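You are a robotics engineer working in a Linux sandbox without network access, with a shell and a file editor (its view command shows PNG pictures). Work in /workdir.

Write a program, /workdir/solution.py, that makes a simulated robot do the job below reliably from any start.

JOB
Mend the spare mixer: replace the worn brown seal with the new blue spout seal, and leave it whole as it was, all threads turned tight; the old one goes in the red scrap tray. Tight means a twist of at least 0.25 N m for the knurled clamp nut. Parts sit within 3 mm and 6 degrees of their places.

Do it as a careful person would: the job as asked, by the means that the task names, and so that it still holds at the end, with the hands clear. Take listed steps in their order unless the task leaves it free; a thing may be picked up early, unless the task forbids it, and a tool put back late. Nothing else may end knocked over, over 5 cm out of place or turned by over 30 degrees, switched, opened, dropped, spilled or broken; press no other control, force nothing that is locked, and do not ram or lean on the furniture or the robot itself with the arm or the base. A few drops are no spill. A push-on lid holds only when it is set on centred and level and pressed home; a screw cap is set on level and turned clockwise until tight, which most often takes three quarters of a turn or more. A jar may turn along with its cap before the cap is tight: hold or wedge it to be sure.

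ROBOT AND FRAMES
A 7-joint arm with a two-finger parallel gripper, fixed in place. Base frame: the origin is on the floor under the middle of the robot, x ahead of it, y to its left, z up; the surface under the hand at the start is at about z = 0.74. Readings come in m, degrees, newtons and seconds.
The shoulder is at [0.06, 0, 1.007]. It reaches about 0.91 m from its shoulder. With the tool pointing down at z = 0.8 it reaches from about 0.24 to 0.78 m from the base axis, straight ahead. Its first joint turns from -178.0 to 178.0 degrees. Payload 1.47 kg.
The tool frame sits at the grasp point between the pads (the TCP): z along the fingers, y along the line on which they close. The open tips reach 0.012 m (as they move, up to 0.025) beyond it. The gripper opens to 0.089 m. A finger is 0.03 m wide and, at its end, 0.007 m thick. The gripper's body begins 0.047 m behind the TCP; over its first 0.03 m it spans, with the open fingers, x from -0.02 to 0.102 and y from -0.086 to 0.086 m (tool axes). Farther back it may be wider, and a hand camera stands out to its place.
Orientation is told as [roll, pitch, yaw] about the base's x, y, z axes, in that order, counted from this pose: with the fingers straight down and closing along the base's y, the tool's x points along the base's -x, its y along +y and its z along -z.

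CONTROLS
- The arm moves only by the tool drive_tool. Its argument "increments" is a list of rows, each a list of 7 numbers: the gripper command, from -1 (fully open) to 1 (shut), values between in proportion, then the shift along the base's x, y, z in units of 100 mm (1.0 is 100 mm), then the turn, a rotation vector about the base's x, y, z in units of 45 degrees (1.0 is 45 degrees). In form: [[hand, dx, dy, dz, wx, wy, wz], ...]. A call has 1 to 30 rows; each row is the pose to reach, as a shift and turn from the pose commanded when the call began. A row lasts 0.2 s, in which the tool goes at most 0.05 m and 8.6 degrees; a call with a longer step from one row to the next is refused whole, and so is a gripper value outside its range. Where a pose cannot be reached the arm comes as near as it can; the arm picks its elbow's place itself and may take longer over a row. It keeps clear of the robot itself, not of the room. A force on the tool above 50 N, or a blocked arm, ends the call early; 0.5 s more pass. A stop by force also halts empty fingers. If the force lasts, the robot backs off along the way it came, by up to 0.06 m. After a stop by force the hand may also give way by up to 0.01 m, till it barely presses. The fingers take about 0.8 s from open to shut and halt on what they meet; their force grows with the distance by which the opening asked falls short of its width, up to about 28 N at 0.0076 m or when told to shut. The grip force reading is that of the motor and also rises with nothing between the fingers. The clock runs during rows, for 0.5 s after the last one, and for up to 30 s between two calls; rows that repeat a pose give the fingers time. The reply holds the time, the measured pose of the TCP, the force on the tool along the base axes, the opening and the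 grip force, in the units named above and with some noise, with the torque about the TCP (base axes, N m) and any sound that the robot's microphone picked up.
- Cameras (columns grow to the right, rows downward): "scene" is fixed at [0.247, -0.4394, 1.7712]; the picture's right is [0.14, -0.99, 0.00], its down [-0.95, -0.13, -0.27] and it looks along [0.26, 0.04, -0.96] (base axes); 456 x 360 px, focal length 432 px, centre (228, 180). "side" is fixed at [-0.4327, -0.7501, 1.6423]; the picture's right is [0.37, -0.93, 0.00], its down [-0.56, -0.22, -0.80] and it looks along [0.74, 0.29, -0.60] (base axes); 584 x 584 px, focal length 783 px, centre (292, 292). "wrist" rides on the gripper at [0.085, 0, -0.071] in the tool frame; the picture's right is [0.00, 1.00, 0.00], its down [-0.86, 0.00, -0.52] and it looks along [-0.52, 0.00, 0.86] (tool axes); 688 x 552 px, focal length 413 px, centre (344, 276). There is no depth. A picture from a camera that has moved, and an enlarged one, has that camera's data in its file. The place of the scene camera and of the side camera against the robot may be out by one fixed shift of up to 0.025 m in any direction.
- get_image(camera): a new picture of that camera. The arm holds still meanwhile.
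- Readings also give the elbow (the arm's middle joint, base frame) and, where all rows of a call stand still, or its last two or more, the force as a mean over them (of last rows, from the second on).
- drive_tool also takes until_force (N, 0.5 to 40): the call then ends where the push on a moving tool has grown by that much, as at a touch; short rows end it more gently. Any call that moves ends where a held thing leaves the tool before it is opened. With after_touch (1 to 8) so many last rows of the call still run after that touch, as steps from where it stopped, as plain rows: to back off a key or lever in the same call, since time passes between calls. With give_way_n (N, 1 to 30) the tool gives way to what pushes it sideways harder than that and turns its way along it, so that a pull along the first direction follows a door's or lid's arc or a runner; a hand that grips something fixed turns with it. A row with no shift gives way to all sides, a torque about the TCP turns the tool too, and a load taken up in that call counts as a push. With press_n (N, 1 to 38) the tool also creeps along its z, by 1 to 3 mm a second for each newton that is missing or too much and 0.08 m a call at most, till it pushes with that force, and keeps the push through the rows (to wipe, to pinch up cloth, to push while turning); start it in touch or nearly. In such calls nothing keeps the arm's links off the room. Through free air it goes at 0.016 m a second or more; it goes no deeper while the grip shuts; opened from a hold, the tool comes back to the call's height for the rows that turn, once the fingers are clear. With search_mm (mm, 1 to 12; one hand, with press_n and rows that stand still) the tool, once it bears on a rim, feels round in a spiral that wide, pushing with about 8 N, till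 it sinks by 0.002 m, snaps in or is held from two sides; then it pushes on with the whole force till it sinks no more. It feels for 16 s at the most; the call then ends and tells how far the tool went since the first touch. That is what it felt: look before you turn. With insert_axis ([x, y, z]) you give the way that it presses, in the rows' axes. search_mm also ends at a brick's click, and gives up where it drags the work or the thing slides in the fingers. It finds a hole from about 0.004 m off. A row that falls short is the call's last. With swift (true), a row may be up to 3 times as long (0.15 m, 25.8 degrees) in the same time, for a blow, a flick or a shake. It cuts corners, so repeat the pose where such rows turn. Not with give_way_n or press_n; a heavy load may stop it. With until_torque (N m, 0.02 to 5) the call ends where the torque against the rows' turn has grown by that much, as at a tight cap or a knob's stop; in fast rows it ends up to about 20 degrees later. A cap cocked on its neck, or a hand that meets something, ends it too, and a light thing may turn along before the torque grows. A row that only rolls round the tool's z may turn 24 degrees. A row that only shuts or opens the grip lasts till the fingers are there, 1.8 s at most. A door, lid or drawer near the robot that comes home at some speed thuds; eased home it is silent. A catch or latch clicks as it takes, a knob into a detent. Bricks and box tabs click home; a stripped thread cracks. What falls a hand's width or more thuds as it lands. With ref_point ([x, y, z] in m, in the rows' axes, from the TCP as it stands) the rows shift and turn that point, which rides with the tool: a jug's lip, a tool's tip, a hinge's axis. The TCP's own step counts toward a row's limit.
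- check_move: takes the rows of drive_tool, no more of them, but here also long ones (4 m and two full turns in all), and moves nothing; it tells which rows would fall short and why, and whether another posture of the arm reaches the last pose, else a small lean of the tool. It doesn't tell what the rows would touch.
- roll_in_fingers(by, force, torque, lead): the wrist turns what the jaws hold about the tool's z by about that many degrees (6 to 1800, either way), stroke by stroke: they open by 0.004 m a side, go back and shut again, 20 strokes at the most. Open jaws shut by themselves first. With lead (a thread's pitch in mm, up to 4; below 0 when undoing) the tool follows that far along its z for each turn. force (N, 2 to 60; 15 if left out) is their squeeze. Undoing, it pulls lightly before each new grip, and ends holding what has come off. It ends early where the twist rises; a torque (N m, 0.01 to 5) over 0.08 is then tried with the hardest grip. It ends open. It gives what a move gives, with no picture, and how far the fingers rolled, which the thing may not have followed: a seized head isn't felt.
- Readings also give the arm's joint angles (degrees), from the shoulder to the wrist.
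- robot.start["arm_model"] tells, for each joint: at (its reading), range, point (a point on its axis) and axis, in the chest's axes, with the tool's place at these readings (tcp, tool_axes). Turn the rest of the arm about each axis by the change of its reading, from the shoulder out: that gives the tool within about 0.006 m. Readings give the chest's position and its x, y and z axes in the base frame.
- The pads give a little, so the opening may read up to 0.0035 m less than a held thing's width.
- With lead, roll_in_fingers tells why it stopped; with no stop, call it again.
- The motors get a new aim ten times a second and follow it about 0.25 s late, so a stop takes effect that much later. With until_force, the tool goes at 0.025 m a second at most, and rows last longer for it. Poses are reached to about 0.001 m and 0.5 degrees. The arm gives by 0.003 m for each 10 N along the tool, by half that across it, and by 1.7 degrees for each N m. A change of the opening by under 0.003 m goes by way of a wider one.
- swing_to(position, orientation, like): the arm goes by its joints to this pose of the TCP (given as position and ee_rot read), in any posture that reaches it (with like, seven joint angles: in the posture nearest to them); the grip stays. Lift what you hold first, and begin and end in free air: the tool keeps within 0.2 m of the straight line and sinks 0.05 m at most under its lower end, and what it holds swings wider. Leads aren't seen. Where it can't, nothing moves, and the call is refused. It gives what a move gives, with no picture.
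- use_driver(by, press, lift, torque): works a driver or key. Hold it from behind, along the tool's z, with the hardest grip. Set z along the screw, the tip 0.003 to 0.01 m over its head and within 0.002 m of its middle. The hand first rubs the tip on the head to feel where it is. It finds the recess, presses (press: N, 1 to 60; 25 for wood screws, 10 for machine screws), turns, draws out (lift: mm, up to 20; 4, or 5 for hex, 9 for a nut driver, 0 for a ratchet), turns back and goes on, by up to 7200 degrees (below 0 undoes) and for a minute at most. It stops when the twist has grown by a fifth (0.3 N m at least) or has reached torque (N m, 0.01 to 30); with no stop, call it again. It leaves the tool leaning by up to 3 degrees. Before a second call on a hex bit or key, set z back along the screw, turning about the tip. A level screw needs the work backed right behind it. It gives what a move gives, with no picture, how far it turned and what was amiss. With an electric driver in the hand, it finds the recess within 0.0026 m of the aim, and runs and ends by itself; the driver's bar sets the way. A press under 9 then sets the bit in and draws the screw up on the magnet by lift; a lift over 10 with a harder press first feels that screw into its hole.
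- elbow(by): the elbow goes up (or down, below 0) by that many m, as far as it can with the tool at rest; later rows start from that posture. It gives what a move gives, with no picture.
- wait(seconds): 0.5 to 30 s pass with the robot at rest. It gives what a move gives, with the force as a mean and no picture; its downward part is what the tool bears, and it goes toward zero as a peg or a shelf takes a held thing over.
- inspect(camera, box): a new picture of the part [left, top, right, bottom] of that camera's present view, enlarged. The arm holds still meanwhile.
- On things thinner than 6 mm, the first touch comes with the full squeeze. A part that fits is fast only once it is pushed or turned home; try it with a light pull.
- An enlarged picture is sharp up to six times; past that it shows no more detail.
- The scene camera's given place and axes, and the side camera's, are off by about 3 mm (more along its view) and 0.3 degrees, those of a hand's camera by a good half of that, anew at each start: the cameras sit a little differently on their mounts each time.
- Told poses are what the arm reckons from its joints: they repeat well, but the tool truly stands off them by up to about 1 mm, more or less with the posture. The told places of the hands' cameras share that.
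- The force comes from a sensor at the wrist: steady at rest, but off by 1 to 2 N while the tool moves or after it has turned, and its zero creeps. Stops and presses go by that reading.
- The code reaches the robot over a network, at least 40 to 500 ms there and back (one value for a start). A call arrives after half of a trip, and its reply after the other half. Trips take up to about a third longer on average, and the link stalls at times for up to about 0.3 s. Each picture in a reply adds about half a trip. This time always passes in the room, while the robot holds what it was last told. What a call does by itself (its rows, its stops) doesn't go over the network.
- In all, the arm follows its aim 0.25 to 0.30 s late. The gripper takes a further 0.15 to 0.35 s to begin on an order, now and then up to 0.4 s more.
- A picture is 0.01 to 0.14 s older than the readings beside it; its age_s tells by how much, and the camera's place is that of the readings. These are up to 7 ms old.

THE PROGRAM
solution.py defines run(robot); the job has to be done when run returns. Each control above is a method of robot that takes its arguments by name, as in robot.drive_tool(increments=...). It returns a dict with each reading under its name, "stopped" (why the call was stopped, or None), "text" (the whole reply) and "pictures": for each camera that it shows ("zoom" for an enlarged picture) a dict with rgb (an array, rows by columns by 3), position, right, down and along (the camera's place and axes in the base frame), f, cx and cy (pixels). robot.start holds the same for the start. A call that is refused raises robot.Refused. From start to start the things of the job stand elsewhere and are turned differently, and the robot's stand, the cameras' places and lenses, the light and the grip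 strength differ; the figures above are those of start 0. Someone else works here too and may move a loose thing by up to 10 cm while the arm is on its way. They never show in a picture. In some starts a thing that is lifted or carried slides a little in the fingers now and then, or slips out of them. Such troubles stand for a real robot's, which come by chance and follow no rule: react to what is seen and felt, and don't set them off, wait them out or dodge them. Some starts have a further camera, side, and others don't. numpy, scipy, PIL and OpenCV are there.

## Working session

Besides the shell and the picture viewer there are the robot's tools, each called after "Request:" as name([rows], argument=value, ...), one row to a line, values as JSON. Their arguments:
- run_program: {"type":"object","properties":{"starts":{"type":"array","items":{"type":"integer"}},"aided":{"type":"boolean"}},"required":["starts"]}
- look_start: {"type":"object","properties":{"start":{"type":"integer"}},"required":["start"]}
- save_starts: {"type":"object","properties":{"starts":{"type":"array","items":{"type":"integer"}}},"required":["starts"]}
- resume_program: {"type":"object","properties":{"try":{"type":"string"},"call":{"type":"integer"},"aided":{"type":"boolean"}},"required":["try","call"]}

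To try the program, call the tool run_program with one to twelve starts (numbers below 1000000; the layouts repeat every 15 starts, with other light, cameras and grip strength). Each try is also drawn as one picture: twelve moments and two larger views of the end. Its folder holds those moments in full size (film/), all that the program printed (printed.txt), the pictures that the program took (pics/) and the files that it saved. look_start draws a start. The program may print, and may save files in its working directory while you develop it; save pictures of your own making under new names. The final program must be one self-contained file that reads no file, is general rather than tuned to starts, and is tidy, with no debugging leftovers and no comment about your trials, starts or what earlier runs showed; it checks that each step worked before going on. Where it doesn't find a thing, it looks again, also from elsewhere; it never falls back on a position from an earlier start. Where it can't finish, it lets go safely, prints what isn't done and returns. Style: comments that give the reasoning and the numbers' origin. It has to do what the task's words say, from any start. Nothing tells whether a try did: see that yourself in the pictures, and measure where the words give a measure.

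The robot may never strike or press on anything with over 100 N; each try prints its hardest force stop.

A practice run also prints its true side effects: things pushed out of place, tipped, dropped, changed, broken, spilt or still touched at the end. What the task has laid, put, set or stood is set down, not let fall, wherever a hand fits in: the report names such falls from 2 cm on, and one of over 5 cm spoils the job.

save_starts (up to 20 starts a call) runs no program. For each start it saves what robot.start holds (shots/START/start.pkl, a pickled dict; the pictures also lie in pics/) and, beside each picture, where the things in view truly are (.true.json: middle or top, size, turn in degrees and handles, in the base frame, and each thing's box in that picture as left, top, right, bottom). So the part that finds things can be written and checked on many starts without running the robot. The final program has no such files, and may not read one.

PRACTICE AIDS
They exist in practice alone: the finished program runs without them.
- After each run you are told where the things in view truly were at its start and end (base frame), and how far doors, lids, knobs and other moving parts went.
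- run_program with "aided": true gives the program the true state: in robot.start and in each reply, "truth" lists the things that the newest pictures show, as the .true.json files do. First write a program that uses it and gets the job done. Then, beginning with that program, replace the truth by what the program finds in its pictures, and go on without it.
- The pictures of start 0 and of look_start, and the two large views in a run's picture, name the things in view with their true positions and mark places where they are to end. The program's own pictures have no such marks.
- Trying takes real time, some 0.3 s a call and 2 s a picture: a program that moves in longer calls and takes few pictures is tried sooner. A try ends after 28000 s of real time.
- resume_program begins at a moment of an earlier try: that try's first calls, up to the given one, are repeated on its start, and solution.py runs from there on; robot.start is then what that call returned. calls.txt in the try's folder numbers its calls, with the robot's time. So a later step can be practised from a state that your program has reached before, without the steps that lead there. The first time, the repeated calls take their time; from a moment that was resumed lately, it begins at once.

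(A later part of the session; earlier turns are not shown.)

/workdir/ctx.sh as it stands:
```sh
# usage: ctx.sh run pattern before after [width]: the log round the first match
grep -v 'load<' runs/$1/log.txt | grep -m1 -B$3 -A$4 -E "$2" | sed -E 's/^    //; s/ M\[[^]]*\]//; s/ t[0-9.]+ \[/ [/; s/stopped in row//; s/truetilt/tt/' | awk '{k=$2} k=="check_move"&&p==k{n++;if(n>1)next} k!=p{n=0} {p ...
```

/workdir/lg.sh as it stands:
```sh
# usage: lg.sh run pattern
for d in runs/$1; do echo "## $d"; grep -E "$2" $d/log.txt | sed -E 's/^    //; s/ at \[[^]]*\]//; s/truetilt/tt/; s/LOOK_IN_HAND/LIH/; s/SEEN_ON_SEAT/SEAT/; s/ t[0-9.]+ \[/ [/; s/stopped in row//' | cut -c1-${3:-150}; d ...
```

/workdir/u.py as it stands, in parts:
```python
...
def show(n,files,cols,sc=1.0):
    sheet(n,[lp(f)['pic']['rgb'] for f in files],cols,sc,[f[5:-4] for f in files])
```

```bash
cd /workdir; sh ctx.sh 035_start32 'PRINT spout: it slipped' 8 40 220
```

```text
SET_DOWN slide ring tool [-0.1 -2.0 -90.0] uv [-13.0 -10.0] miss 0 sc 0.74
===== spout park
108 go<reach_for<pick [0.6706,0.0726,0.9547] [-0.1,0.0,-90.0] F[0.22,-0.29,0.0] g0.0367/0.0 J[31,19,79,-10,72,-78] 
109 feel<reach_for<pick [0.6704,0.0732,0.8664] [-0.2,0.0,-90.0] F[0.2,-0.1,0.2] g0.0367/0.0 J[35,18,87,-12,60,-76] 
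110 feel<reach_for<pick [0.6704,0.073,0.854] [-0.2,0.0,-90.0] F[0.0,0.1,0.3] g0.0367/0.2 J[36,18,88,-12,59,-76] 
111 reach_for<pick [0.6706,0.0733,0.8546] [-0.1,0.0,-90.0] F[-0.17,0.06,0.08] g0.0367/0.1 J[36,18,88,-12,59,-76] 
112 grip<close_on<pick [0.6703,0.0733,0.8545] [-0.2,0.0,-90.0] F[-0.9,0.0,0.24] g0.0208/21.7 J[36,18,88,-12,59,-76] 
113 lift<pick [0.6713,0.0664,0.9359] [-0.2,-0.3,-90.4] F[-0.1,-1.5,-0.8] g0.012/0.0 J[31,18,81,-10,70,-77] [' 20: the held thing left the tool; the commanded pose is now the measured one']
PRINT spout: it slipped out of the fingers
114 recover [0.6713,0.0669,0.9362] [-0.1,-0.3,-90.4] F[0.38,-2.52,0.04] g0.012/0.0 J[31,18,81,-10,70,-77] 
115 grip<recover [0.6713,0.0666,0.9355] [-0.1,-0.4,-90.4] F[0.16,-2.39,-1.03] g0.0376/0.1 J[31,18,81,-10,70,-77] 
116 recover [0.671,0.068,0.9667] [-0.1,-0.2,-90.4] F[0.0,-0.3,-0.2] g0.0372/0.0 J[30,19,77,-10,74,-78] 
117 recover [0.6708,0.0674,0.9807] [-0.1,-0.3,-90.4] F[0.1,-0.3,0.1] g0.0372/0.1 J[30,19,75,-10,76,-78] 
118 go<go_to_look<over_mixer [0.6698,0.1215,0.9806] [0.1,-0.2,90.0] F[-0.04,-0.12,-0.13] g0.0888/0.1 J[31,-9,73,5,77,99] 
119 get_image seekonmixer-spout
SEARCH spout None true ([0.657, 0.067, 0.837], 77) all  sc 0.70
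120 go<go_to_look<seek_from_afar [0.4144,0.0562,1.0853] [0.1,31.0,-170.9] F[-0.16,0.1,-0.2] g0.0888/0.2 J[-49,-5,148,-6,49,5] 
121 get_image find-spout
SEARCH spout None true ([0.657, 0.067, 0.837], 77) all  sc 0.73
122 go<go_to_look<seek_from_afar [0.6411,0.0556,1.1053] [0.1,31.0,-174.5] F[0.01,0.03,-0.32] g0.0888/0.0 J[-2,-10,109,-1,42,0] 
123 get_image find-spout
SEARCH spout None true ([0.657, 0.067, 0.837], 77) all  sc 0.73
124 go<go_to_look<seek_from_afar [0.4443,0.3955,1.0753] [0.1,31.2,-134.2] F[-0.06,0.31,-0.35] g0.0888/0.0 J[-8,11,120,2,37,-2] 
125 get_image find-spout
SEARCH spout None true ([0.657, 0.067, 0.837], 77) all  sc 0.15
126 go<go_to_look<seek_from_afar [0.6681,0.2916,1.0718] [0.0,36.5,-154.3] F[0.0,0.05,-0.29] g0.0888/0.1 J[14,2,98,-1,32,0] 
127 get_image find-spout
SEARCH spout None true ([0.657, 0.067, 0.837], 77) all  sc 0.78
128 go<go_to_look<seek_from_afar [0.6944,-0.0741,1.0752] [0.2,30.9,173.3] F[-0.05,-0.25,-0.3] g0.0888/0.1 J[9,-12,100,3,40,-2] 
129 get_image find-spout
SEARCH spout None true ([0.657, 0.067, 0.837], 77) all  sc 0.74
130 go<go_to_look<seek_from_afar [0.4388,-0.2106,1.0748] [0.0,31.0,150.8] F[-0.31,0.03,-0.29] g0.0888/0.0 J[-34,-20,140,-19,42,14] 
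131 get_image find-spout
SEARCH spout None true ([0.657, 0.067, 0.837], 77) all  sc 0.65
  ! find scores [0.78 0.74 0.73]
PRINT spout: the spout was not found
132 recover [0.4389,-0.2106,1.0748] [0.0,31.0,150.8] F[-0.08,0.2,-0.16] g0.0888/0.2 J[-34,-20,140,-19,42,14] 
133 grip<recover [0.4389,-0.2106,1.0748] [0.0,31.0,150.8] F[-0.12,0.19,-0.12] g0.0888/0.0 J[-34,-20,140,-19,42,14] 
134 recover [0.4228,-0.2024,1.1048] [0.0,31.1,150.9] F[-0.4,0.1,0.1] g0.0888/0.1 J[-38,-18,138,-18,48,14] 
135 recover [0.4228,-0.2025,1.1045] [0.0,31.0,150.8] F[-0.08,0.23,-0.22] g0.0888/0.0 J[-38,-18,138,-18,49,14] 
136 go<go_to_look<over_mixer [0.6697,0.1212,0.9798] [0.1,-0.2,89.9] F[0.26,0.24,0.03] g0.0888/0.0 J[31,-7,73,4,76,99] 
137 get_image seekonmixer-spout
SEARCH spout None true ([0.657, 0.067, 0.837], 77) all  sc 0.68
138 go<go_to_look<seek_from_afar [0.4146,0.0558,1.0856] [0.1,30.8,-170.9] F[-0.04,0.11,0.07] g0.0888/0.1 J[-48,-5,148,-6,49,5] 
139 get_image find-spout
SEARCH spout None true ([0.657, 0.067, 0.837], 77) all  sc 0.72
140 go<go_to_look<seek_from_afar [0.6413,0.0555,1.105] [0.2,31.0,-174.6] F[0.19,0.18,-0.23] g0.0888/0.2 J[-2,-10,109,-1,42,1] 
141 get_image find-spout
SEARCH spout None true ([0.657, 0.067, 0.837], 77) all  sc 0.73
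```

```bash
cd /workdir && sh ctx.sh 035_start41 'PRINT spout: the fingers' 12 26 220
```

```text
169 get_image find-spout
SEARCH spout at [0.6061, -0.119, 0.7465] tilt 10.0 yaw -44.8 ERR [-0.3 1.3 1.4] tt 10 yaw -45.0 all 10:0.66 10:0.35 sc 0.74
170 go<go_to_look<look_down [0.5248,-0.1553,0.8946] [0.3,31.0,161.7] F[0.43,-0.11,-0.33] g0.0885/0.0 J[-3,18,148,4,4,-3] 
171 get_image find-spout
SEARCH spout at [0.6058, -0.1201, 0.7461] tilt 10.0 yaw -45.3 ERR [-1.1 0.6 1.0] tt 10 yaw -45.0 all 10:0.49 sc 0.71
172 go<go_to_look<look_down [0.5061,-0.1079,0.8944] [0.0,31.0,166.4] F[0.07,0.01,-0.25] g0.0885/0.0 J[-9,17,154,14,4,-11] 
173 get_image find-spout
SEARCH spout at [0.6071, -0.1204, 0.7441] tilt 10.0 yaw -53.7 ERR [-6.9 8.6 -1.0] tt 10 yaw -45.0 all 10:0.56 10:0.39 sc 0.56
174 check_move 'every row is in reach'
CHOOSE_HOLD spout plain True w 0.021 tool [-0.0 10.0 -143.7] miss 0 sc 0.00
175 go<reach_for<pick [0.5634,-0.1521,0.8341] [-0.1,9.9,-143.8] F[0.35,0.39,0.1] g0.0365/0.1 J[20,29,120,-2,37,-55] 
176 feel<reach_for<pick [0.5638,-0.1528,0.7897] [-0.2,9.9,-143.8] F[0.2,-0.4,0.0] g0.0365/0.1 J[25,26,121,-5,31,-54] [' 17: touch']
PRINT spout: the fingers met something on the way down
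177 recover [0.5632,-0.1523,0.7899] [-0.1,9.9,-143.8] F[0.0,-0.01,-0.17] g0.0365/0.1 J[25,26,121,-5,31,-54] 
178 grip<recover [0.5632,-0.1523,0.7898] [-0.1,9.9,-143.8] F[-0.02,-0.08,-0.15] g0.0365/0.1 J[25,26,121,-5,31,-54] 
179 recover [0.5598,-0.155,0.8207] [-0.1,9.9,-143.8] F[-0.1,-0.3,0.0] g0.0365/0.0 J[21,28,121,-2,35,-55] 
180 recover [0.5589,-0.1556,0.9807] [-0.1,10.0,-143.9] F[0.0,-0.3,-0.2] g0.0365/0.0 J[6,30,110,6,59,-59] 
181 go<go_to_look<look_down [0.5188,-0.1489,0.8953] [0.2,30.8,162.0] F[-0.24,-0.33,-0.09] g0.0887/0.2 J[-5,23,149,8,5,-6] 
182 get_image find-spout
SEARCH spout at [0.6044, -0.1174, 0.7442] tilt 10.0 yaw -44.5 ERR [0.3 0.5 -1.0] tt 10 yaw -44.0 all 10:0.53 sc 0.75
183 check_move 'every row is in reach'
CHOOSE_HOLD spout plain False w 0.021 tool [0.0 -4.3 45.5] miss 0 sc 0.00
184 go<reach_for<pick [0.5615,-0.1613,0.8394] [-0.2,-4.2,45.6] F[-0.75,1.29,0.88] g0.0372/0.1 J[19,12,116,0,44,115] 
185 feel<reach_for<pick [0.5644,-0.1576,0.7788] [-0.2,-4.2,45.6] F[0.3,0.0,0.1] g0.0372/0.1 J[26,12,117,-3,35,117] 
186 reach_for<pick [0.5647,-0.1577,0.7825] [-0.2,-4.2,45.6] F[0.1,0.3,0.0] g0.0372/0.0 J[26,12,117,-3,36,117] 
187 grip<close_on<pick [0.5647,-0.1578,0.7825] [-0.2,-4.2,45.6] F[0.22,0.04,0.02] g0.0208/23.8 J[26,12,117,-3,36,117] 
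188 lift<pick [0.5646,-0.1582,0.8024] [-0.2,-4.3,45.6] F[0.0,-0.4,-2.5] g0.0208/23.9 J[24,12,117,-2,38,117] 
189 check_move 'every row is in reach'
190 go<set_down<park [0.5683,-0.1583,0.8572] [0.1,-4.5,45.0] F[-0.15,0.13,-2.29] g0.0208/23.4 J[18,13,114,0,47,116] 
191 inspect lookinhand-spout
LOOK_IN_HAND spout d [-102.4 0.0 -0.5] tip [-5.7 0.0] tilt 10.2 yaw -45.0 ERR [1.1 0.5 3.7] tt 10 yaw -45.0 sc 0.00
192 check_move 'every row is in reach'
193 go<set_down<park [0.5685,-0.1583,0.8542] [0.1,-4.5,45.0] F[0.0,0.05,-2.49] g0.0208/23.6 J[19,13,114,0,46,116] 
194 feel<set_down<park [0.5682,-0.1585,0.7827] [0.1,-4.4,45.0] F[0.2,-0.2,-1.7] g0.0208/23.9 J[26,13,116,-3,36,118] [' 26: touch']
195 grip<let_go<set_down [0.5682,-0.1585,0.7827] [0.1,-4.4,45.0] F[0.02,-0.14,-0.17] g0.0325/0.2 J[26,13,116,-3,36,118] 
196 let_go<set_down<park [0.5657,-0.1602,0.8227] [0.1,-4.5,45.0] F[-0.1,0.0,-0.1] g0.0325/0.1 J[22,13,115,-1,42,117] 
SET_DOWN spout tool [0.1 -4.5 45.0] uv [3.2 -15.6] miss 0 sc 0.00
197 go<go_to_look<seek_from_afar [0.4671,-0.1243,1.0844] [-0.2,31.0,163.1] F[0.62,-1.74,-1.0] g0.0885/0.0 J[-34,12,140,12,43,-9] 
198 get_image find-spout
```

```bash
cd /workdir && sh lg.sh 035_start39 'PRINT|=====|LOOK_IN_HAND spout|CHOOSE_HOLD spout|ASLANT|SEARCH spout|SET_DOWN spout' 170 | head -60; cat u.py
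```

```text
## runs/035_start39
===== handle park
===== dome cover park
===== clamp nut park
===== slide ring park
===== spout park
LIH spout d [1.0 0.2 -2.1] tip [2.2 -0.1] tilt 12.3 yaw -45.2 ERR [0.5 -0.4 -0.3] tt 12 yaw -45.0 sc 0.61
SET_DOWN spout tool [0.0 8.0 -135.1] uv [23.0 -8.5] miss 0 sc 0.61
===== brown seal scrap
===== blue seal put_on
===== spout put_on
SEARCH spout tilt 10.0 yaw -45.7 ERR [0.2 -0.9 1.6] tt 10 yaw -45.0 all 10:0.61 sc 0.74
CHOOSE_HOLD spout plain True w 0.021 tool [-0.0 10.0 -135.7] miss 0 sc 0.00
PRINT spout: it slipped out of the fingers
SEARCH spout None true ([0.461, -0.322, 0.759], 92) all  sc 0.68
SEARCH spout tilt 96.3 yaw -37.4 ERR [2.9 -2.4 -5.1] tt 92 yaw -153.0 all 96:0.57 175:0.35 14:0.32 15:0.32 91:0.31 sc 0.70
SEARCH spout tilt 95.4 yaw -38.8 ERR [-0.9 -3.5 11.3] tt 92 yaw -153.0 all 95:0.49 97:0.42 89:0.40 92:0.39 94:0.34 sc 0.49
LOOK_ASLANT spout tilt 95.2 yaw -38.9 ERR [0.9 -1.2 -2.0] tt 92 yaw -153.0 best 0.54 sc 0.57
LOOK_ASLANT spout tilt 95.5 yaw -38.5 ERR [0.5 -2.1 -2.4] tt 92 yaw -153.0 best 0.52 sc 0.54
SEARCH spout tilt 95.1 yaw -38.3 ERR [4.1 0.5 6.6] tt 92 yaw -153.0 all 95:0.48 94:0.40 91:0.40 91:0.40 93:0.39 sc 0.53
LOOK_ASLANT spout tilt 95.7 yaw -38.8 ERR [2.0 -0.2 -1.8] tt 92 yaw -153.0 best 0.52 sc 0.55
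LOOK_ASLANT spout tilt 94.7 yaw -38.7 ERR [2.4 -1.5 -4.7] tt 92 yaw -153.0 best 0.50 sc 0.51
SEARCH spout tilt 88.8 yaw -37.4 ERR [1.2 -0.1 -4.7] tt 92 yaw -153.0 all 89:0.53 91:0.41 92:0.41 89:0.31 91:0.29 sc 0.74
SEARCH spout tilt 97.2 yaw -38.9 ERR [3.3 -0.4 9.5] tt 92 yaw -153.0 all 97:0.49 90:0.40 89:0.38 87:0.38 90:0.38 sc 0.49
LOOK_ASLANT spout tilt 95.8 yaw -38.8 ERR [2.0 -0.2 -2.0] tt 92 yaw -153.0 best 0.53 sc 0.55
LOOK_ASLANT spout tilt 94.6 yaw -39.2 ERR [2.3 -0.8 -3.3] tt 92 yaw -153.0 best 0.52 sc 0.53
SEARCH spout tilt 95.6 yaw -38.6 ERR [1.8 -1.8 9.8] tt 92 yaw -153.0 all 96:0.53 91:0.41 88:0.40 88:0.39 93:0.38 sc 0.53
LOOK_ASLANT spout tilt 95.9 yaw -38.8 ERR [1.9 -0.3 -1.7] tt 92 yaw -153.0 best 0.55 sc 0.56
LOOK_ASLANT spout tilt 94.6 yaw -39.1 ERR [2.2 -1.2 -3.3] tt 92 yaw -153.0 best 0.53 sc 0.53
CHOOSE_HOLD spout plain False w 0.049 tool [14.1 45.1 149.8] miss 4 sc 0.00
LIH spout d [-16.8 -1.2 2.8] tip [45.8 2.1] tilt 12.1 yaw -72.1 ERR [1.2 -1.5 -0.7] tt 11 yaw -74.0 sc 0.57
SET_DOWN spout tool [-9.6 -44.4 164.6] uv [0.0 -24.9] miss 6 sc 0.57
SEARCH spout tilt 10.0 yaw -36.6 ERR [0.7 -1.1 0.4] tt 10 yaw -36.0 all 10:0.69 sc 0.69
CHOOSE_HOLD spout plain True w 0.021 tool [-0.0 10.0 -126.6] miss 0 sc 0.00
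LIH spout d [5.4 -0.4 3.4] tip [0.1 -0.4] tilt 0.5 yaw -45.4 ERR [-0.1 0.5 -0.3] tt 1 yaw -45.0 sc 0.64
LIH spout d [7.4 0.1 -0.1] tip [5.0 -0.1] tilt 4.8 yaw -45.6 ERR [0.6 0.7 -0.6] tt 4 yaw -46.0 sc 0.64
LIH spout d [9.6 -0.1 -7.2] tip [12.9 0.6] tilt 7.9 yaw -45.6 ERR [1.0 0.3 0.6] tt 7 yaw -46.0 sc 0.64
PRINT spout: it sits askew in the fingers
LIH spout d [9.7 -0.2 -7.1] tip [12.9 0.6] tilt 9.8 yaw -45.6 ERR [0.5 0.1 0.1] tt 9 yaw -46.0 sc 0.62
SET_DOWN spout tool [0.6 -3.2 -135.7] uv [24.5 -7.6] miss 0 sc 0.62
SEARCH spout tilt 10.0 yaw -46.1 ERR [0.3 -1.5 1.6] tt 10 yaw -46.0 all 10:0.61 sc 0.61
CHOOSE_HOLD spout plain True w 0.021 tool [-0.0 10.0 -136.1] miss 0 sc 0.00
LIH spout d [6.3 -0.4 3.4] tip [0.3 1.9] tilt 2.2 yaw -45.8 ERR [0.7 0.3 0.2] tt 3 yaw -46.0 sc 0.61
LIH spout d [9.1 -0.6 -3.8] tip [9.1 3.0] tilt 8.8 yaw -45.8 ERR [0.7 0.6 0.1] tt 8 yaw -46.0 sc 0.63
LIH spout d [10.2 -0.7 -6.2] tip [12.4 3.2] tilt 3.1 yaw -45.8 ERR [0.5 0.6 -0.5] tt 3 yaw -46.0 sc 0.63
PRINT spout: it sits askew in the fingers
LIH spout d [10.1 -0.4 -6.7] tip [12.4 3.1] tilt 9.9 yaw -45.3 ERR [0.0 0.4 -0.4] tt 9 yaw -45.0 sc 0.64
SET_DOWN spout tool [3.5 -2.6 -135.1] uv [24.5 -7.9] miss 0 sc 0.64
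SEARCH spout tilt 10.0 yaw -45.8 ERR [-0.1 -1.0 1.6] tt 10 yaw -45.0 all 10:0.60 sc 0.60
CHOOSE_HOLD spout plain True w 0.021 tool [-0.0 10.0 -135.8] miss 0 sc 0.00
LIH spout d [0.0 0.0 0.0] tip [0.0 0.0] tilt 0.1 yaw -45.7 ERR [-4.0 -4.5 3.2] tt 2 yaw -46.0 sc 0.28
PRINT spout: it sits askew in the fingers
LIH spout d [6.6 -0.5 3.2] tip [0.3 1.7] tilt 10.2 yaw -45.9 ERR [0.9 0.0 -0.3] tt 10 yaw -45.0 sc 0.60
SET_DOWN spout tool [1.6 9.6 -135.2] uv [25.8 -7.7] miss 0 sc 0.60
SEARCH spout tilt 10.0 yaw -45.9 ERR [0.3 -1.0 1.8] tt 10 yaw -46.0 all 10:0.61 sc 0.61
CHOOSE_HOLD spout plain True w 0.021 tool [-0.0 10.0 -135.9] miss 0 sc 0.00
LIH spout d [5.5 -0.4 2.8] tip [0.2 1.5] tilt 1.5 yaw -45.9 ERR [0.3 -0.3 -0.2] tt 2 yaw -46.0 sc 0.61
LIH spout d [10.3 -0.3 -9.6] tip [15.6 2.2] tilt 15.7 yaw -45.1 ERR [0.7 -0.5 -0.2] tt 15 yaw -45.0 sc 0.61
PRINT spout: it sits askew in the fingers
LIH spout d [10.1 0.1 -9.8] tip [15.6 2.2] tilt 10.1 yaw -46.2 ERR [1.0 -0.6 0.2] tt 10 yaw -46.0 sc 0.62
import json,numpy as np,cv2
from PIL import Image
def load(p):
    c=json.load(open(p.replace('.png','.json'))); c={k:(np.array(v,float) if isinstance(v,list) else v) for k,v in c.items()}
    c['rgb']=np.array(Image.open(p).convert('RGB')); return c
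def proj(c,P):
    v=np.asarray(P)-c['position']; z=v@c['along']
    return np.stack([c['cx']+c['f']*(v@c['right'])/z,c['cy']+c['f']*(v@c['down'])/z],-1)
def rect(c,o,ex,ey,xr,yr,res,grid=0.01,gain=1.5):
    xs=np.arange(xr[0],xr[1],res); ys=np.arange(yr[1],yr[0],-res)
    X,Y=np.meshgrid(xs,ys); P=np.array(o)+X[...,None]*np.array(ex)+Y[...,None]*np.array(ey)
    uv=(proj(c,P)-0.5).astype(np.float32)
    im=cv2.remap(c['rgb'],uv[...,0],uv[...,1],cv2.INTER_CUBIC)
    im=np.clip(im*gain,0,255).astype(np.uint8)
    if grid:
        ov=im.copy()
        for x in np.arange(np.ceil(xr[0]/grid)*grid,xr[1],grid):
            i=int(round((x-xr[0])/res)); cv2.line(ov,(i,0),(i,len(ys)),(0,255,0),1); cv2.putText(im,'%d'%round(x*1000),(i+1,10),0,0.35,(255,255,0))
        for y in np.arange(np.ceil(yr[0]/grid)*grid,yr[1],grid):
            i=int(round((yr[1]-y)/res)); cv2.line(ov,(0,i),(len(xs),i),(0,255,0),1); cv2.putText(im,'%d'%round(y*1000),(0,i-1),0,0.35,(255,255,0))
        im=cv2.addWeighted(im,0.8,ov,0.2,0)
    return im
def save(n,im): Image.fromarray(im).save('pics/'+n)
import pickle,glob
def lp(f):
    d=pickle.load(open(f,'rb')); p=d['pic']; p['rgb']=cv2.imdecode(p['rgb'],1)
    for k in('position','right','down','along'): p[k]=np.array(p[k],float)
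    d['file']=f; return d
def sheet(n,ims,cols,sc=1.0,labels=None):
    ims=[cv2.resize(m,None,fx=sc,fy=sc,interpolation=cv2.INTER_AREA if sc<1 else cv2.INTER_CUBIC) if sc!=1 else m.copy() for m in ims]
    h=max(m.shape[0] for m in ims); w=max(m.shape[1] for m in ims)
    W=np.zeros((h*((len(ims)+cols-1)//cols),w*cols,3),np.uint8)
    for i,m in enumerate(ims):
        if m.ndim==2: m=np.dstack([m]*3)
        m=np.ascontiguousarray(m)
        if labels: cv2.putText(m,labels[i],(3,12),0,0.4,(255,255,0))
        W[h*(i//cols):h*(i//cols)+m.shape[0],w*(i%cols):w*(i%cols)+m.shape[1]]=m
    save(n,W)
def show(n,files,cols,sc=1.0):
    sheet(n,[lp(f)['pic']['rgb'] for f in files],cols,sc,[f[5:-4] for f in files])
```

```bash
cd /workdir && python3 -c "
import u,glob
g=lambda r,n:glob.glob(f'runs/035_start{r}/p{n:03d}_*')[0]
u.show('a.png',[g(32,119),g(32,123),g(41,169),g(41,171),g(41,173),g(41,182)],3,0.75)"; sh ctx.sh 035_start39 'LOOK_IN_HAND spout d .5.4' 12 42 200
```

```text
277 go<go_to_look<look_down [0.3661,-0.0994,0.904] [-0.1,19.7,162.6] F[-0.12,-0.4,-0.17] g0.0888/0.1 J[-40,-8,169,-8,32,5] 
278 get_image find-spout
SEARCH spout at [0.4141, -0.0433, 0.7455] tilt 10.0 yaw -36.6 ERR [0.7 -1.1 0.4] tt 10 yaw -36.0 all 10:0.69 sc 0.69
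279 check_move 'every row is in reach'
CHOOSE_HOLD spout plain True w 0.021 tool [-0.0 10.0 -126.6] miss 0 sc 0.00
280 go<reach_for<pick [0.3782,-0.0911,0.834] [0.0,10.0,-127.0] F[0.0,-0.43,-0.41] g0.0372/0.0 J[-17,-28,158,4,34,-77] 
281 feel<reach_for<pick [0.3781,-0.0918,0.7739] [0.0,10.0,-127.1] F[0.0,0.8,0.2] g0.0372/0.1 J[-3,-32,159,22,21,-92] 
282 reach_for<pick [0.3779,-0.0913,0.7775] [0.0,10.0,-127.0] F[0.0,0.3,0.2] g0.0372/0.1 J[-4,-32,159,20,22,-90] 
283 grip<close_on<pick [0.378,-0.0913,0.7775] [0.0,10.0,-127.1] F[-0.06,0.41,0.42] g0.0207/21.9 J[-4,-32,159,20,22,-90] 
284 lift<pick [0.3776,-0.0914,0.7975] [0.0,10.1,-127.1] F[0.4,-0.2,-2.5] g0.0207/23.1 J[-9,-31,160,12,26,-84] 
285 go<put_on [0.5921,-0.2861,0.9706] [0.0,-0.4,-135.6] F[0.24,-0.24,-2.16] g0.0207/22.9 J[30,-31,80,15,74,-81] 
286 inspect lookinhand-spout
LOOK_IN_HAND spout d [5.4 -0.4 3.4] tip [0.1 -0.4] tilt 0.5 yaw -45.4 ERR [-0.1 0.5 -0.3] tt 1 yaw -45.0 sc 0.64
287 put_on [0.5886,-0.2903,0.962] [0.0,-0.3,-135.6] F[0.1,-0.2,-2.3] g0.0207/23.1 J[30,-30,82,15,73,-82] 
292 feel<lower<put_on [0.5889,-0.29,0.9188] [-0.2,-0.2,-135.6] F[-0.2,0.0,-2.2] g0.0207/22.0 J[32,-31,86,17,67,-83] 
293 feel<lower<put_on [0.5882,-0.2901,0.9165] [-0.2,-0.2,-135.6] F[0.2,0.3,-2.5] g0.0207/22.2 J[32,-31,87,17,67,-84] [' 8: touch']
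294 lower<put_on [0.5884,-0.2905,0.9163] [-0.2,-0.1,-135.7] F[0.1,-0.2,-1.4] g0.0207/22.8 J[32,-31,87,17,67,-84] 
299 lower<put_on [0.5892,-0.2909,0.9193] [-0.2,-0.2,-135.6] F[0.1,-0.1,-2.6] g0.0207/22.4 J[32,-31,86,17,67,-83] 
300 feel<lower<put_on [0.5888,-0.2907,0.9156] [-0.2,-0.2,-135.6] F[0.0,0.3,-2.3] g0.0207/22.0 J[32,-31,86,17,67,-84] [' 9: touch']
301 lower<put_on [0.5889,-0.2912,0.9156] [-0.1,-0.1,-135.7] F[0.1,-0.1,-1.3] g0.0207/22.9 J[32,-31,86,17,67,-84] 
306 lower<put_on [0.5886,-0.2918,0.9189] [-0.2,-0.2,-135.6] F[0.0,0.0,-2.2] g0.0207/22.9 J[32,-31,86,17,67,-84] 
307 feel<lower<put_on [0.5892,-0.2911,0.9149] [-0.2,-0.2,-135.6] F[0.1,0.3,-2.4] g0.0207/23.2 J[32,-31,86,17,67,-84] [' 9: touch']
308 lower<put_on [0.5892,-0.2915,0.9148] [-0.2,-0.1,-135.6] F[0.2,-0.2,-1.1] g0.0207/22.1 J[32,-31,86,17,67,-84] 
313 lower<put_on [0.5901,-0.2919,0.9178] [-0.2,-0.2,-135.6] F[0.0,0.2,-2.6] g0.0207/22.4 J[32,-31,86,17,67,-83] 
314 feel<lower<put_on [0.5893,-0.292,0.9144] [-0.2,-0.2,-135.6] F[-0.5,0.4,-2.0] g0.0207/22.8 J[32,-31,86,17,67,-84] [' 8: touch']
315 lower<put_on [0.5894,-0.2922,0.9143] [-0.2,-0.1,-135.6] F[-0.1,0.1,-0.9] g0.0207/23.0 J[32,-31,86,17,67,-84] 
320 lower<put_on [0.5905,-0.2926,0.9178] [-0.2,-0.2,-135.6] F[0.2,-0.3,-2.2] g0.0207/23.0 J[32,-31,86,17,67,-83] 
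321 feel<lower<put_on [0.5907,-0.2928,0.9145] [-0.2,-0.2,-135.6] F[-0.1,0.2,-1.8] g0.0207/22.7 J[32,-31,86,17,67,-84] [' 7: touch']
322 lower<put_on [0.5907,-0.293,0.9144] [-0.2,-0.1,-135.6] F[0.1,-0.1,-0.9] g0.0207/23.2 J[32,-31,86,17,67,-84] 
327 lower<put_on [0.5906,-0.2926,0.9173] [-0.2,-0.2,-135.6] F[-0.3,0.0,-2.4] g0.0207/22.3 J[32,-31,86,17,67,-83] 
LOWER spout False sc 0.00
328 lift<put_on [0.5909,-0.2923,0.968] [-0.2,-0.2,-135.6] F[-0.1,0.0,-2.6] g0.0207/22.9 J[30,-31,80,16,74,-82] 
329 inspect lookinhand-spout
LOOK_IN_HAND spout d [7.4 0.1 -0.1] tip [5.0 -0.1] tilt 4.8 yaw -45.6 ERR [0.6 0.7 -0.6] tt 4 yaw -46.0 sc 0.64
330 put_on [0.5892,-0.2887,0.9639] [0.1,-5.0,-135.7] F[0.0,0.0,-2.3] g0.0207/22.5 J[31,-32,80,12,75,-79] 
335 feel<lower<put_on [0.5893,-0.2885,0.9204] [0.1,-4.9,-135.7] F[0.0,0.1,-2.5] g0.0207/22.6 J[32,-31,85,12,68,-80] 
336 feel<lower<put_on [0.5892,-0.2886,0.9177] [0.0,-4.9,-135.7] F[0.0,0.1,-2.5] g0.0207/23.1 J[33,-31,85,12,68,-80] [' 9: touch']
337 lower<put_on [0.5893,-0.289,0.9176] [0.1,-4.8,-135.7] F[-0.1,-0.2,-1.1] g0.0207/22.2 J[33,-31,85,12,68,-80] 
342 lower<put_on [0.5893,-0.2891,0.9204] [0.1,-4.9,-135.7] F[-0.2,0.1,-2.4] g0.0207/22.5 J[33,-31,85,12,68,-80] 
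343 feel<lower<put_on [0.5893,-0.2891,0.9205] [0.1,-4.9,-135.7] F[0.1,0.1,-2.4] g0.0207/22.2 J[33,-31,85,12,68,-80] 
344 feel<lower<put_on [0.5896,-0.2891,0.9171] [0.0,-4.9,-135.7] F[-0.1,0.0,-2.2] g0.0207/22.7 J[33,-31,85,12,68,-80] [' 9: touch']
345 lower<put_on [0.5898,-0.2893,0.9169] [0.1,-4.8,-135.7] F[0.1,-0.3,-1.2] g0.0207/22.4 J[33,-31,85,12,68,-80] 
350 lower<put_on [0.59,-0.2885,0.9201] [0.1,-4.9,-135.7] F[0.4,-0.2,-2.4] g0.0207/23.2 J[33,-31,84,12,68,-79] 
351 feel<lower<put_on [0.5902,-0.2885,0.9161] [0.0,-4.9,-135.7] F[0.0,0.0,-2.5] g0.0207/23.0 J[33,-30,85,12,68,-80] [' 10: touch']
352 lower<put_on [0.5904,-0.2886,0.9159] [0.1,-4.8,-135.7] F[-0.1,0.2,-1.6] g0.0207/23.1 J[33,-30,85,12,68,-80] 
357 lower<put_on [0.5911,-0.2875,0.9191] [0.1,-4.9,-135.7] F[-0.3,0.1,-2.6] g0.0207/23.0 J[33,-30,84,12,68,-79] 
358 feel<lower<put_on [0.591,-0.2878,0.9157] [0.0,-4.9,-135.7] F[0.0,0.3,-1.5] g0.0207/22.4 J[33,-30,85,12,68,-79] [' 8: touch']
359 lower<put_on [0.5912,-0.288,0.9155] [0.1,-4.8,-135.7] F[0.4,0.0,-0.7] g0.0207/22.8 J[33,-30,85,12,68,-79] 
364 lower<put_on [0.591,-0.2875,0.9187] [0.1,-4.9,-135.7] F[0.3,0.2,-2.1] g0.0207/22.6 J[33,-30,84,12,68,-79] 
365 feel<lower<put_on [0.5908,-0.2881,0.9147] [0.0,-4.7,-135.7] F[-0.7,-0.7,-0.1] g0.0207/22.4 J[33,-30,85,12,68,-80] 
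366 feel<lower<put_on [0.5918,-0.2852,0.8977] [0.1,-4.7,-135.2] F[2.2,1.4,-1.2] g0.0207/22.6 J[34,-29,86,12,65,-80] [' 11: touch']
367 lower<put_on [0.5918,-0.2852,0.8977] [0.0,-5.0,-135.3] F[1.1,3.1,0.6] g0.0207/22.5 J[34,-30,86,12,65,-79] 
372 lower<put_on [0.5916,-0.2853,0.8994] [-0.2,-5.1,-135.5] F[2.2,2.6,-2.0] g0.0207/23.1 J[34,-30,86,12,66,-79] 
LOWER spout False sc 0.00
373 lift<put_on [0.5905,-0.2872,0.9688] [-0.1,-5.1,-135.6] F[0.0,-0.3,-2.6] g0.0207/23.0 J[31,-30,78,10,76,-78] 
```

View /workdir/pics/a.png

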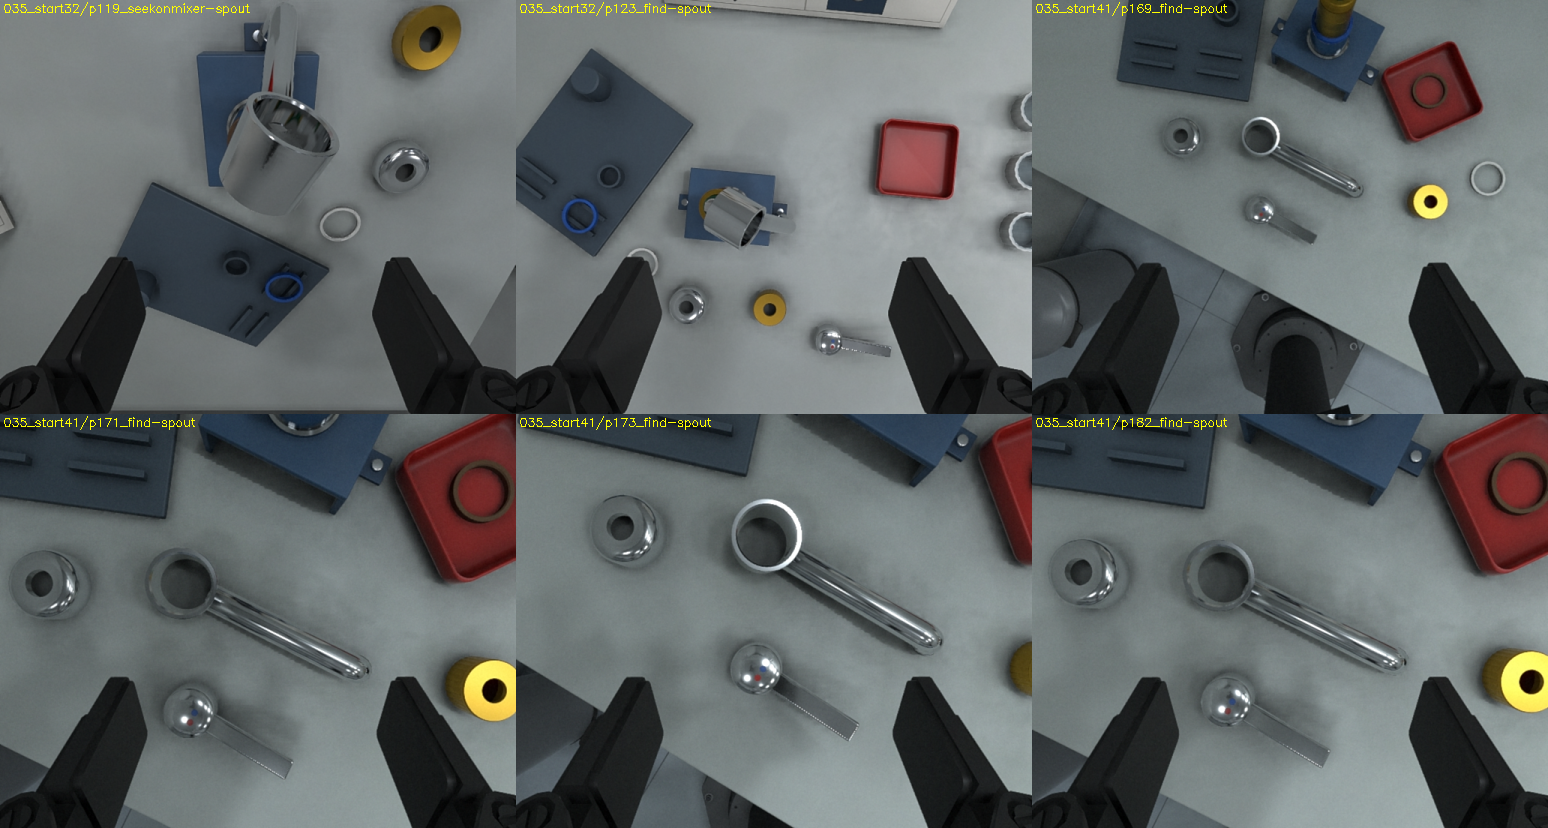

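```bash
cd /workdir && sh lg.sh '035_start3[3-8]' 'LOOK_IN_HAND spout|SEARCH spout' 130; grep -A7 -m1 '===== spout put_on' runs/035_start39/log.txt | cut -c1-170;  grep -A7 -m1 '===== spout put_on' runs/035_start38/log.txt | cut -c1-170; grep -B3 -A2 'CHOOSE_HOLD spout plain True' runs/035_start39/log.txt | cut -c1-130 | tail -14
```

```text
## runs/035_start33
LIH spout d [1.4 -0.3 -0.7] tip [2.1 0.1] tilt 12.1 yaw 44.9 ERR [-0.3 -0.1 -0.7] tt 12 yaw 45.0 sc 0.60
SEARCH spout tilt 10.0 yaw 44.4 ERR [0.5 -0.4 0.4] tt 10 yaw 45.0 all 10:0.64 sc 0.64
LIH spout d [0.4 -0.8 2.9] tip [0.1 1.6] tilt 1.7 yaw 45.1 ERR [-1.0 -0.3 -0.4] tt 2 yaw 45.0 sc 0.64
## runs/035_start34
LIH spout d [1.1 0.3 -2.0] tip [2.2 -0.2] tilt 12.2 yaw 45.1 ERR [0.3 0.0 0.1] tt 12 yaw 45.0 sc 0.58
SEARCH spout tilt 10.0 yaw 44.5 ERR [0.0 0.1 0.8] tt 10 yaw 45.0 all 10:0.60 sc 0.67
LIH spout d [-0.4 -0.3 2.3] tip [-0.0 1.2] tilt 1.2 yaw 45.0 ERR [0.1 0.0 0.1] tt 1 yaw 45.0 sc 0.59
## runs/035_start35
LIH spout d [1.4 0.5 -1.5] tip [2.0 0.0] tilt 11.9 yaw -44.9 ERR [1.6 1.8 0.3] tt 12 yaw -45.0 sc 0.61
SEARCH spout tilt 10.0 yaw -45.6 ERR [1.2 1.5 0.6] tt 10 yaw -45.0 all 10:0.61 sc 0.74
LIH spout d [-0.1 0.1 2.1] tip [0.1 1.2] tilt 1.3 yaw -45.6 ERR [0.9 1.1 -0.2] tt 2 yaw -45.0 sc 0.60
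## runs/035_start36
LIH spout d [1.6 0.6 -1.6] tip [2.0 0.2] tilt 11.9 yaw 0.3 ERR [0.9 1.0 0.2] tt 12 yaw 0.0 sc 0.62
SEARCH spout tilt 10.0 yaw -0.6 ERR [0.8 0.8 1.4] tt 10 yaw 0.0 all 10:0.59 sc 0.62
LIH spout d [-0.5 0.4 1.2] tip [0.1 2.1] tilt 2.2 yaw -0.7 ERR [0.7 1.0 0.3] tt 2 yaw -1.0 sc 0.61
## runs/035_start37
LIH spout d [1.2 -0.0 -1.4] tip [1.9 0.1] tilt 11.7 yaw 44.6 ERR [-0.4 0.3 0.2] tt 11 yaw 45.0 sc 0.61
SEARCH spout tilt 10.0 yaw 44.6 ERR [0.6 -0.6 1.0] tt 10 yaw 45.0 all 10:0.60 sc 0.74
LIH spout d [0.5 -0.4 1.5] tip [0.1 1.6] tilt 1.5 yaw 44.6 ERR [0.3 0.3 0.1] tt 2 yaw 45.0 sc 0.62
## runs/035_start38
LIH spout d [1.6 -0.3 -1.7] tip [1.8 -0.3] tilt 11.9 yaw -45.1 ERR [-0.0 0.2 0.2] tt 12 yaw -45.0 sc 0.57
SEARCH spout tilt 10.0 yaw -45.6 ERR [-1.0 -0.0 0.7] tt 10 yaw -45.0 all 10:0.60 sc 0.60
LIH spout d [0.5 -0.7 2.0] tip [-0.1 1.3] tilt 1.3 yaw -45.2 ERR [-1.0 0.2 -0.0] tt 2 yaw -45.0 sc 0.61
    ===== spout put_on
214 go<go_to_look<look_down t437.4 [0.373,-0.3332,0.8952] [0.0,30.7,133.3] F[0.21,-0.03,0.54] M[0.0,0.05,-0.02] g0.0888/0.0 J[-9,-8,154,-7,4,5] 
215 get_image find-spout
    SEARCH spout at [0.4464, -0.3139, 0.7467] tilt 10.0 yaw -45.7 ERR [0.2 -0.9 1.6] truetilt 10 yaw -45.0 all 10:0.61 sc 0.74
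216 check_move 'every row is in reach'
    CHOOSE_HOLD spout plain True w 0.021 tool [-0.0 10.0 -135.7] miss 0 sc 0.00
217 go<reach_for<pick t447.8 [0.4082,-0.3517,0.8347] [0.2,10.2,-135.6] F[0.48,0.35,0.22] M[0.01,0.05,0.0] g0.0367/0.0 J[16,-1,121,15,45,-104] 
218 feel<reach_for<pick t452.4 [0.4081,-0.3516,0.7741] [0.1,10.2,-135.6] F[0.0,0.3,0.3] M[-0.05,0.01,0.0] g0.0367/0.0 J[23,0,122,17,36,-107] 
    ===== spout put_on
164 go<go_to_look<look_down t375.1 [0.4077,-0.3439,0.8951] [0.1,31.0,135.5] F[0.51,-0.52,0.01] M[0.05,0.01,0.02] g0.0887/0.0 J[-3,-4,148,-1,4,1] 
165 get_image find-spout
    SEARCH spout at [0.4822, -0.323, 0.7458] tilt 10.0 yaw -45.6 ERR [-1.0 -0.0 0.7] truetilt 10 yaw -45.0 all 10:0.60 sc 0.60
166 check_move 'every row is in reach'
    CHOOSE_HOLD spout plain True w 0.021 tool [-0.0 10.0 -135.6] miss 0 sc 0.00
167 go<reach_for<pick t386.3 [0.4438,-0.3608,0.8343] [-0.1,10.0,-135.5] F[-0.36,-0.36,0.04] M[0.09,-0.11,0.01] g0.0373/0.0 J[21,9,114,10,46,-98] 
168 feel<reach_for<pick t390.9 [0.4434,-0.3607,0.7738] [-0.2,10.0,-135.5] F[0.2,0.1,0.0] M[-0.01,0.03,0.0] g0.0373/0.1 J[28,8,115,10,38,-99] 
--
579 get_image find-spout
    SEARCH spout at [0.4476, -0.3213, 0.7468] tilt 10.0 yaw -46.1 ERR [-0.0 -0.9 1.7] truetilt 10 yaw -46.0 all 10:0.62 sc 0.62
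580 check_move 'every row is in reach'
    CHOOSE_HOLD spout plain True w 0.021 tool [-0.0 10.0 -136.1] miss 0 sc 0.00
581 go<reach_for<pick t1263.3 [0.4052,-0.3628,0.8347] [0.0,9.9,-136.3] F[0.28,0.38,-0.29] M[-0.02,-0.01,0.01] g0.0367/0.1 J[18,-26
582 feel<reach_for<pick t1267.9 [0.4053,-0.3634,0.7744] [0.0,9.8,-136.3] F[0.0,-0.4,-0.2] M[0.07,0.0,0.01] g0.0367/0.1 J[26,-23,12
--
677 get_image find-spout
    SEARCH spout at [0.4194, -0.038, 0.7463] tilt 10.0 yaw -37.0 ERR [0.7 -0.4 1.2] truetilt 10 yaw -37.0 all 10:0.56 sc 0.56
678 check_move 'every row is in reach'
    CHOOSE_HOLD spout plain True w 0.021 tool [-0.0 10.0 -127.0] miss 0 sc 0.00
679 go<reach_for<pick t1570.1 [0.3829,-0.0851,0.8338] [0.0,9.8,-127.7] F[0.45,-0.37,-0.05] M[0.01,0.06,0.01] g0.0367/0.1 J[-19,-41
680 feel<reach_for<pick t1574.8 [0.3828,-0.0854,0.7743] [0.0,9.8,-127.7] F[-0.2,-0.4,0.3] M[0.04,-0.01,0.01] g0.0367/0.1 J[-3,-51,
```

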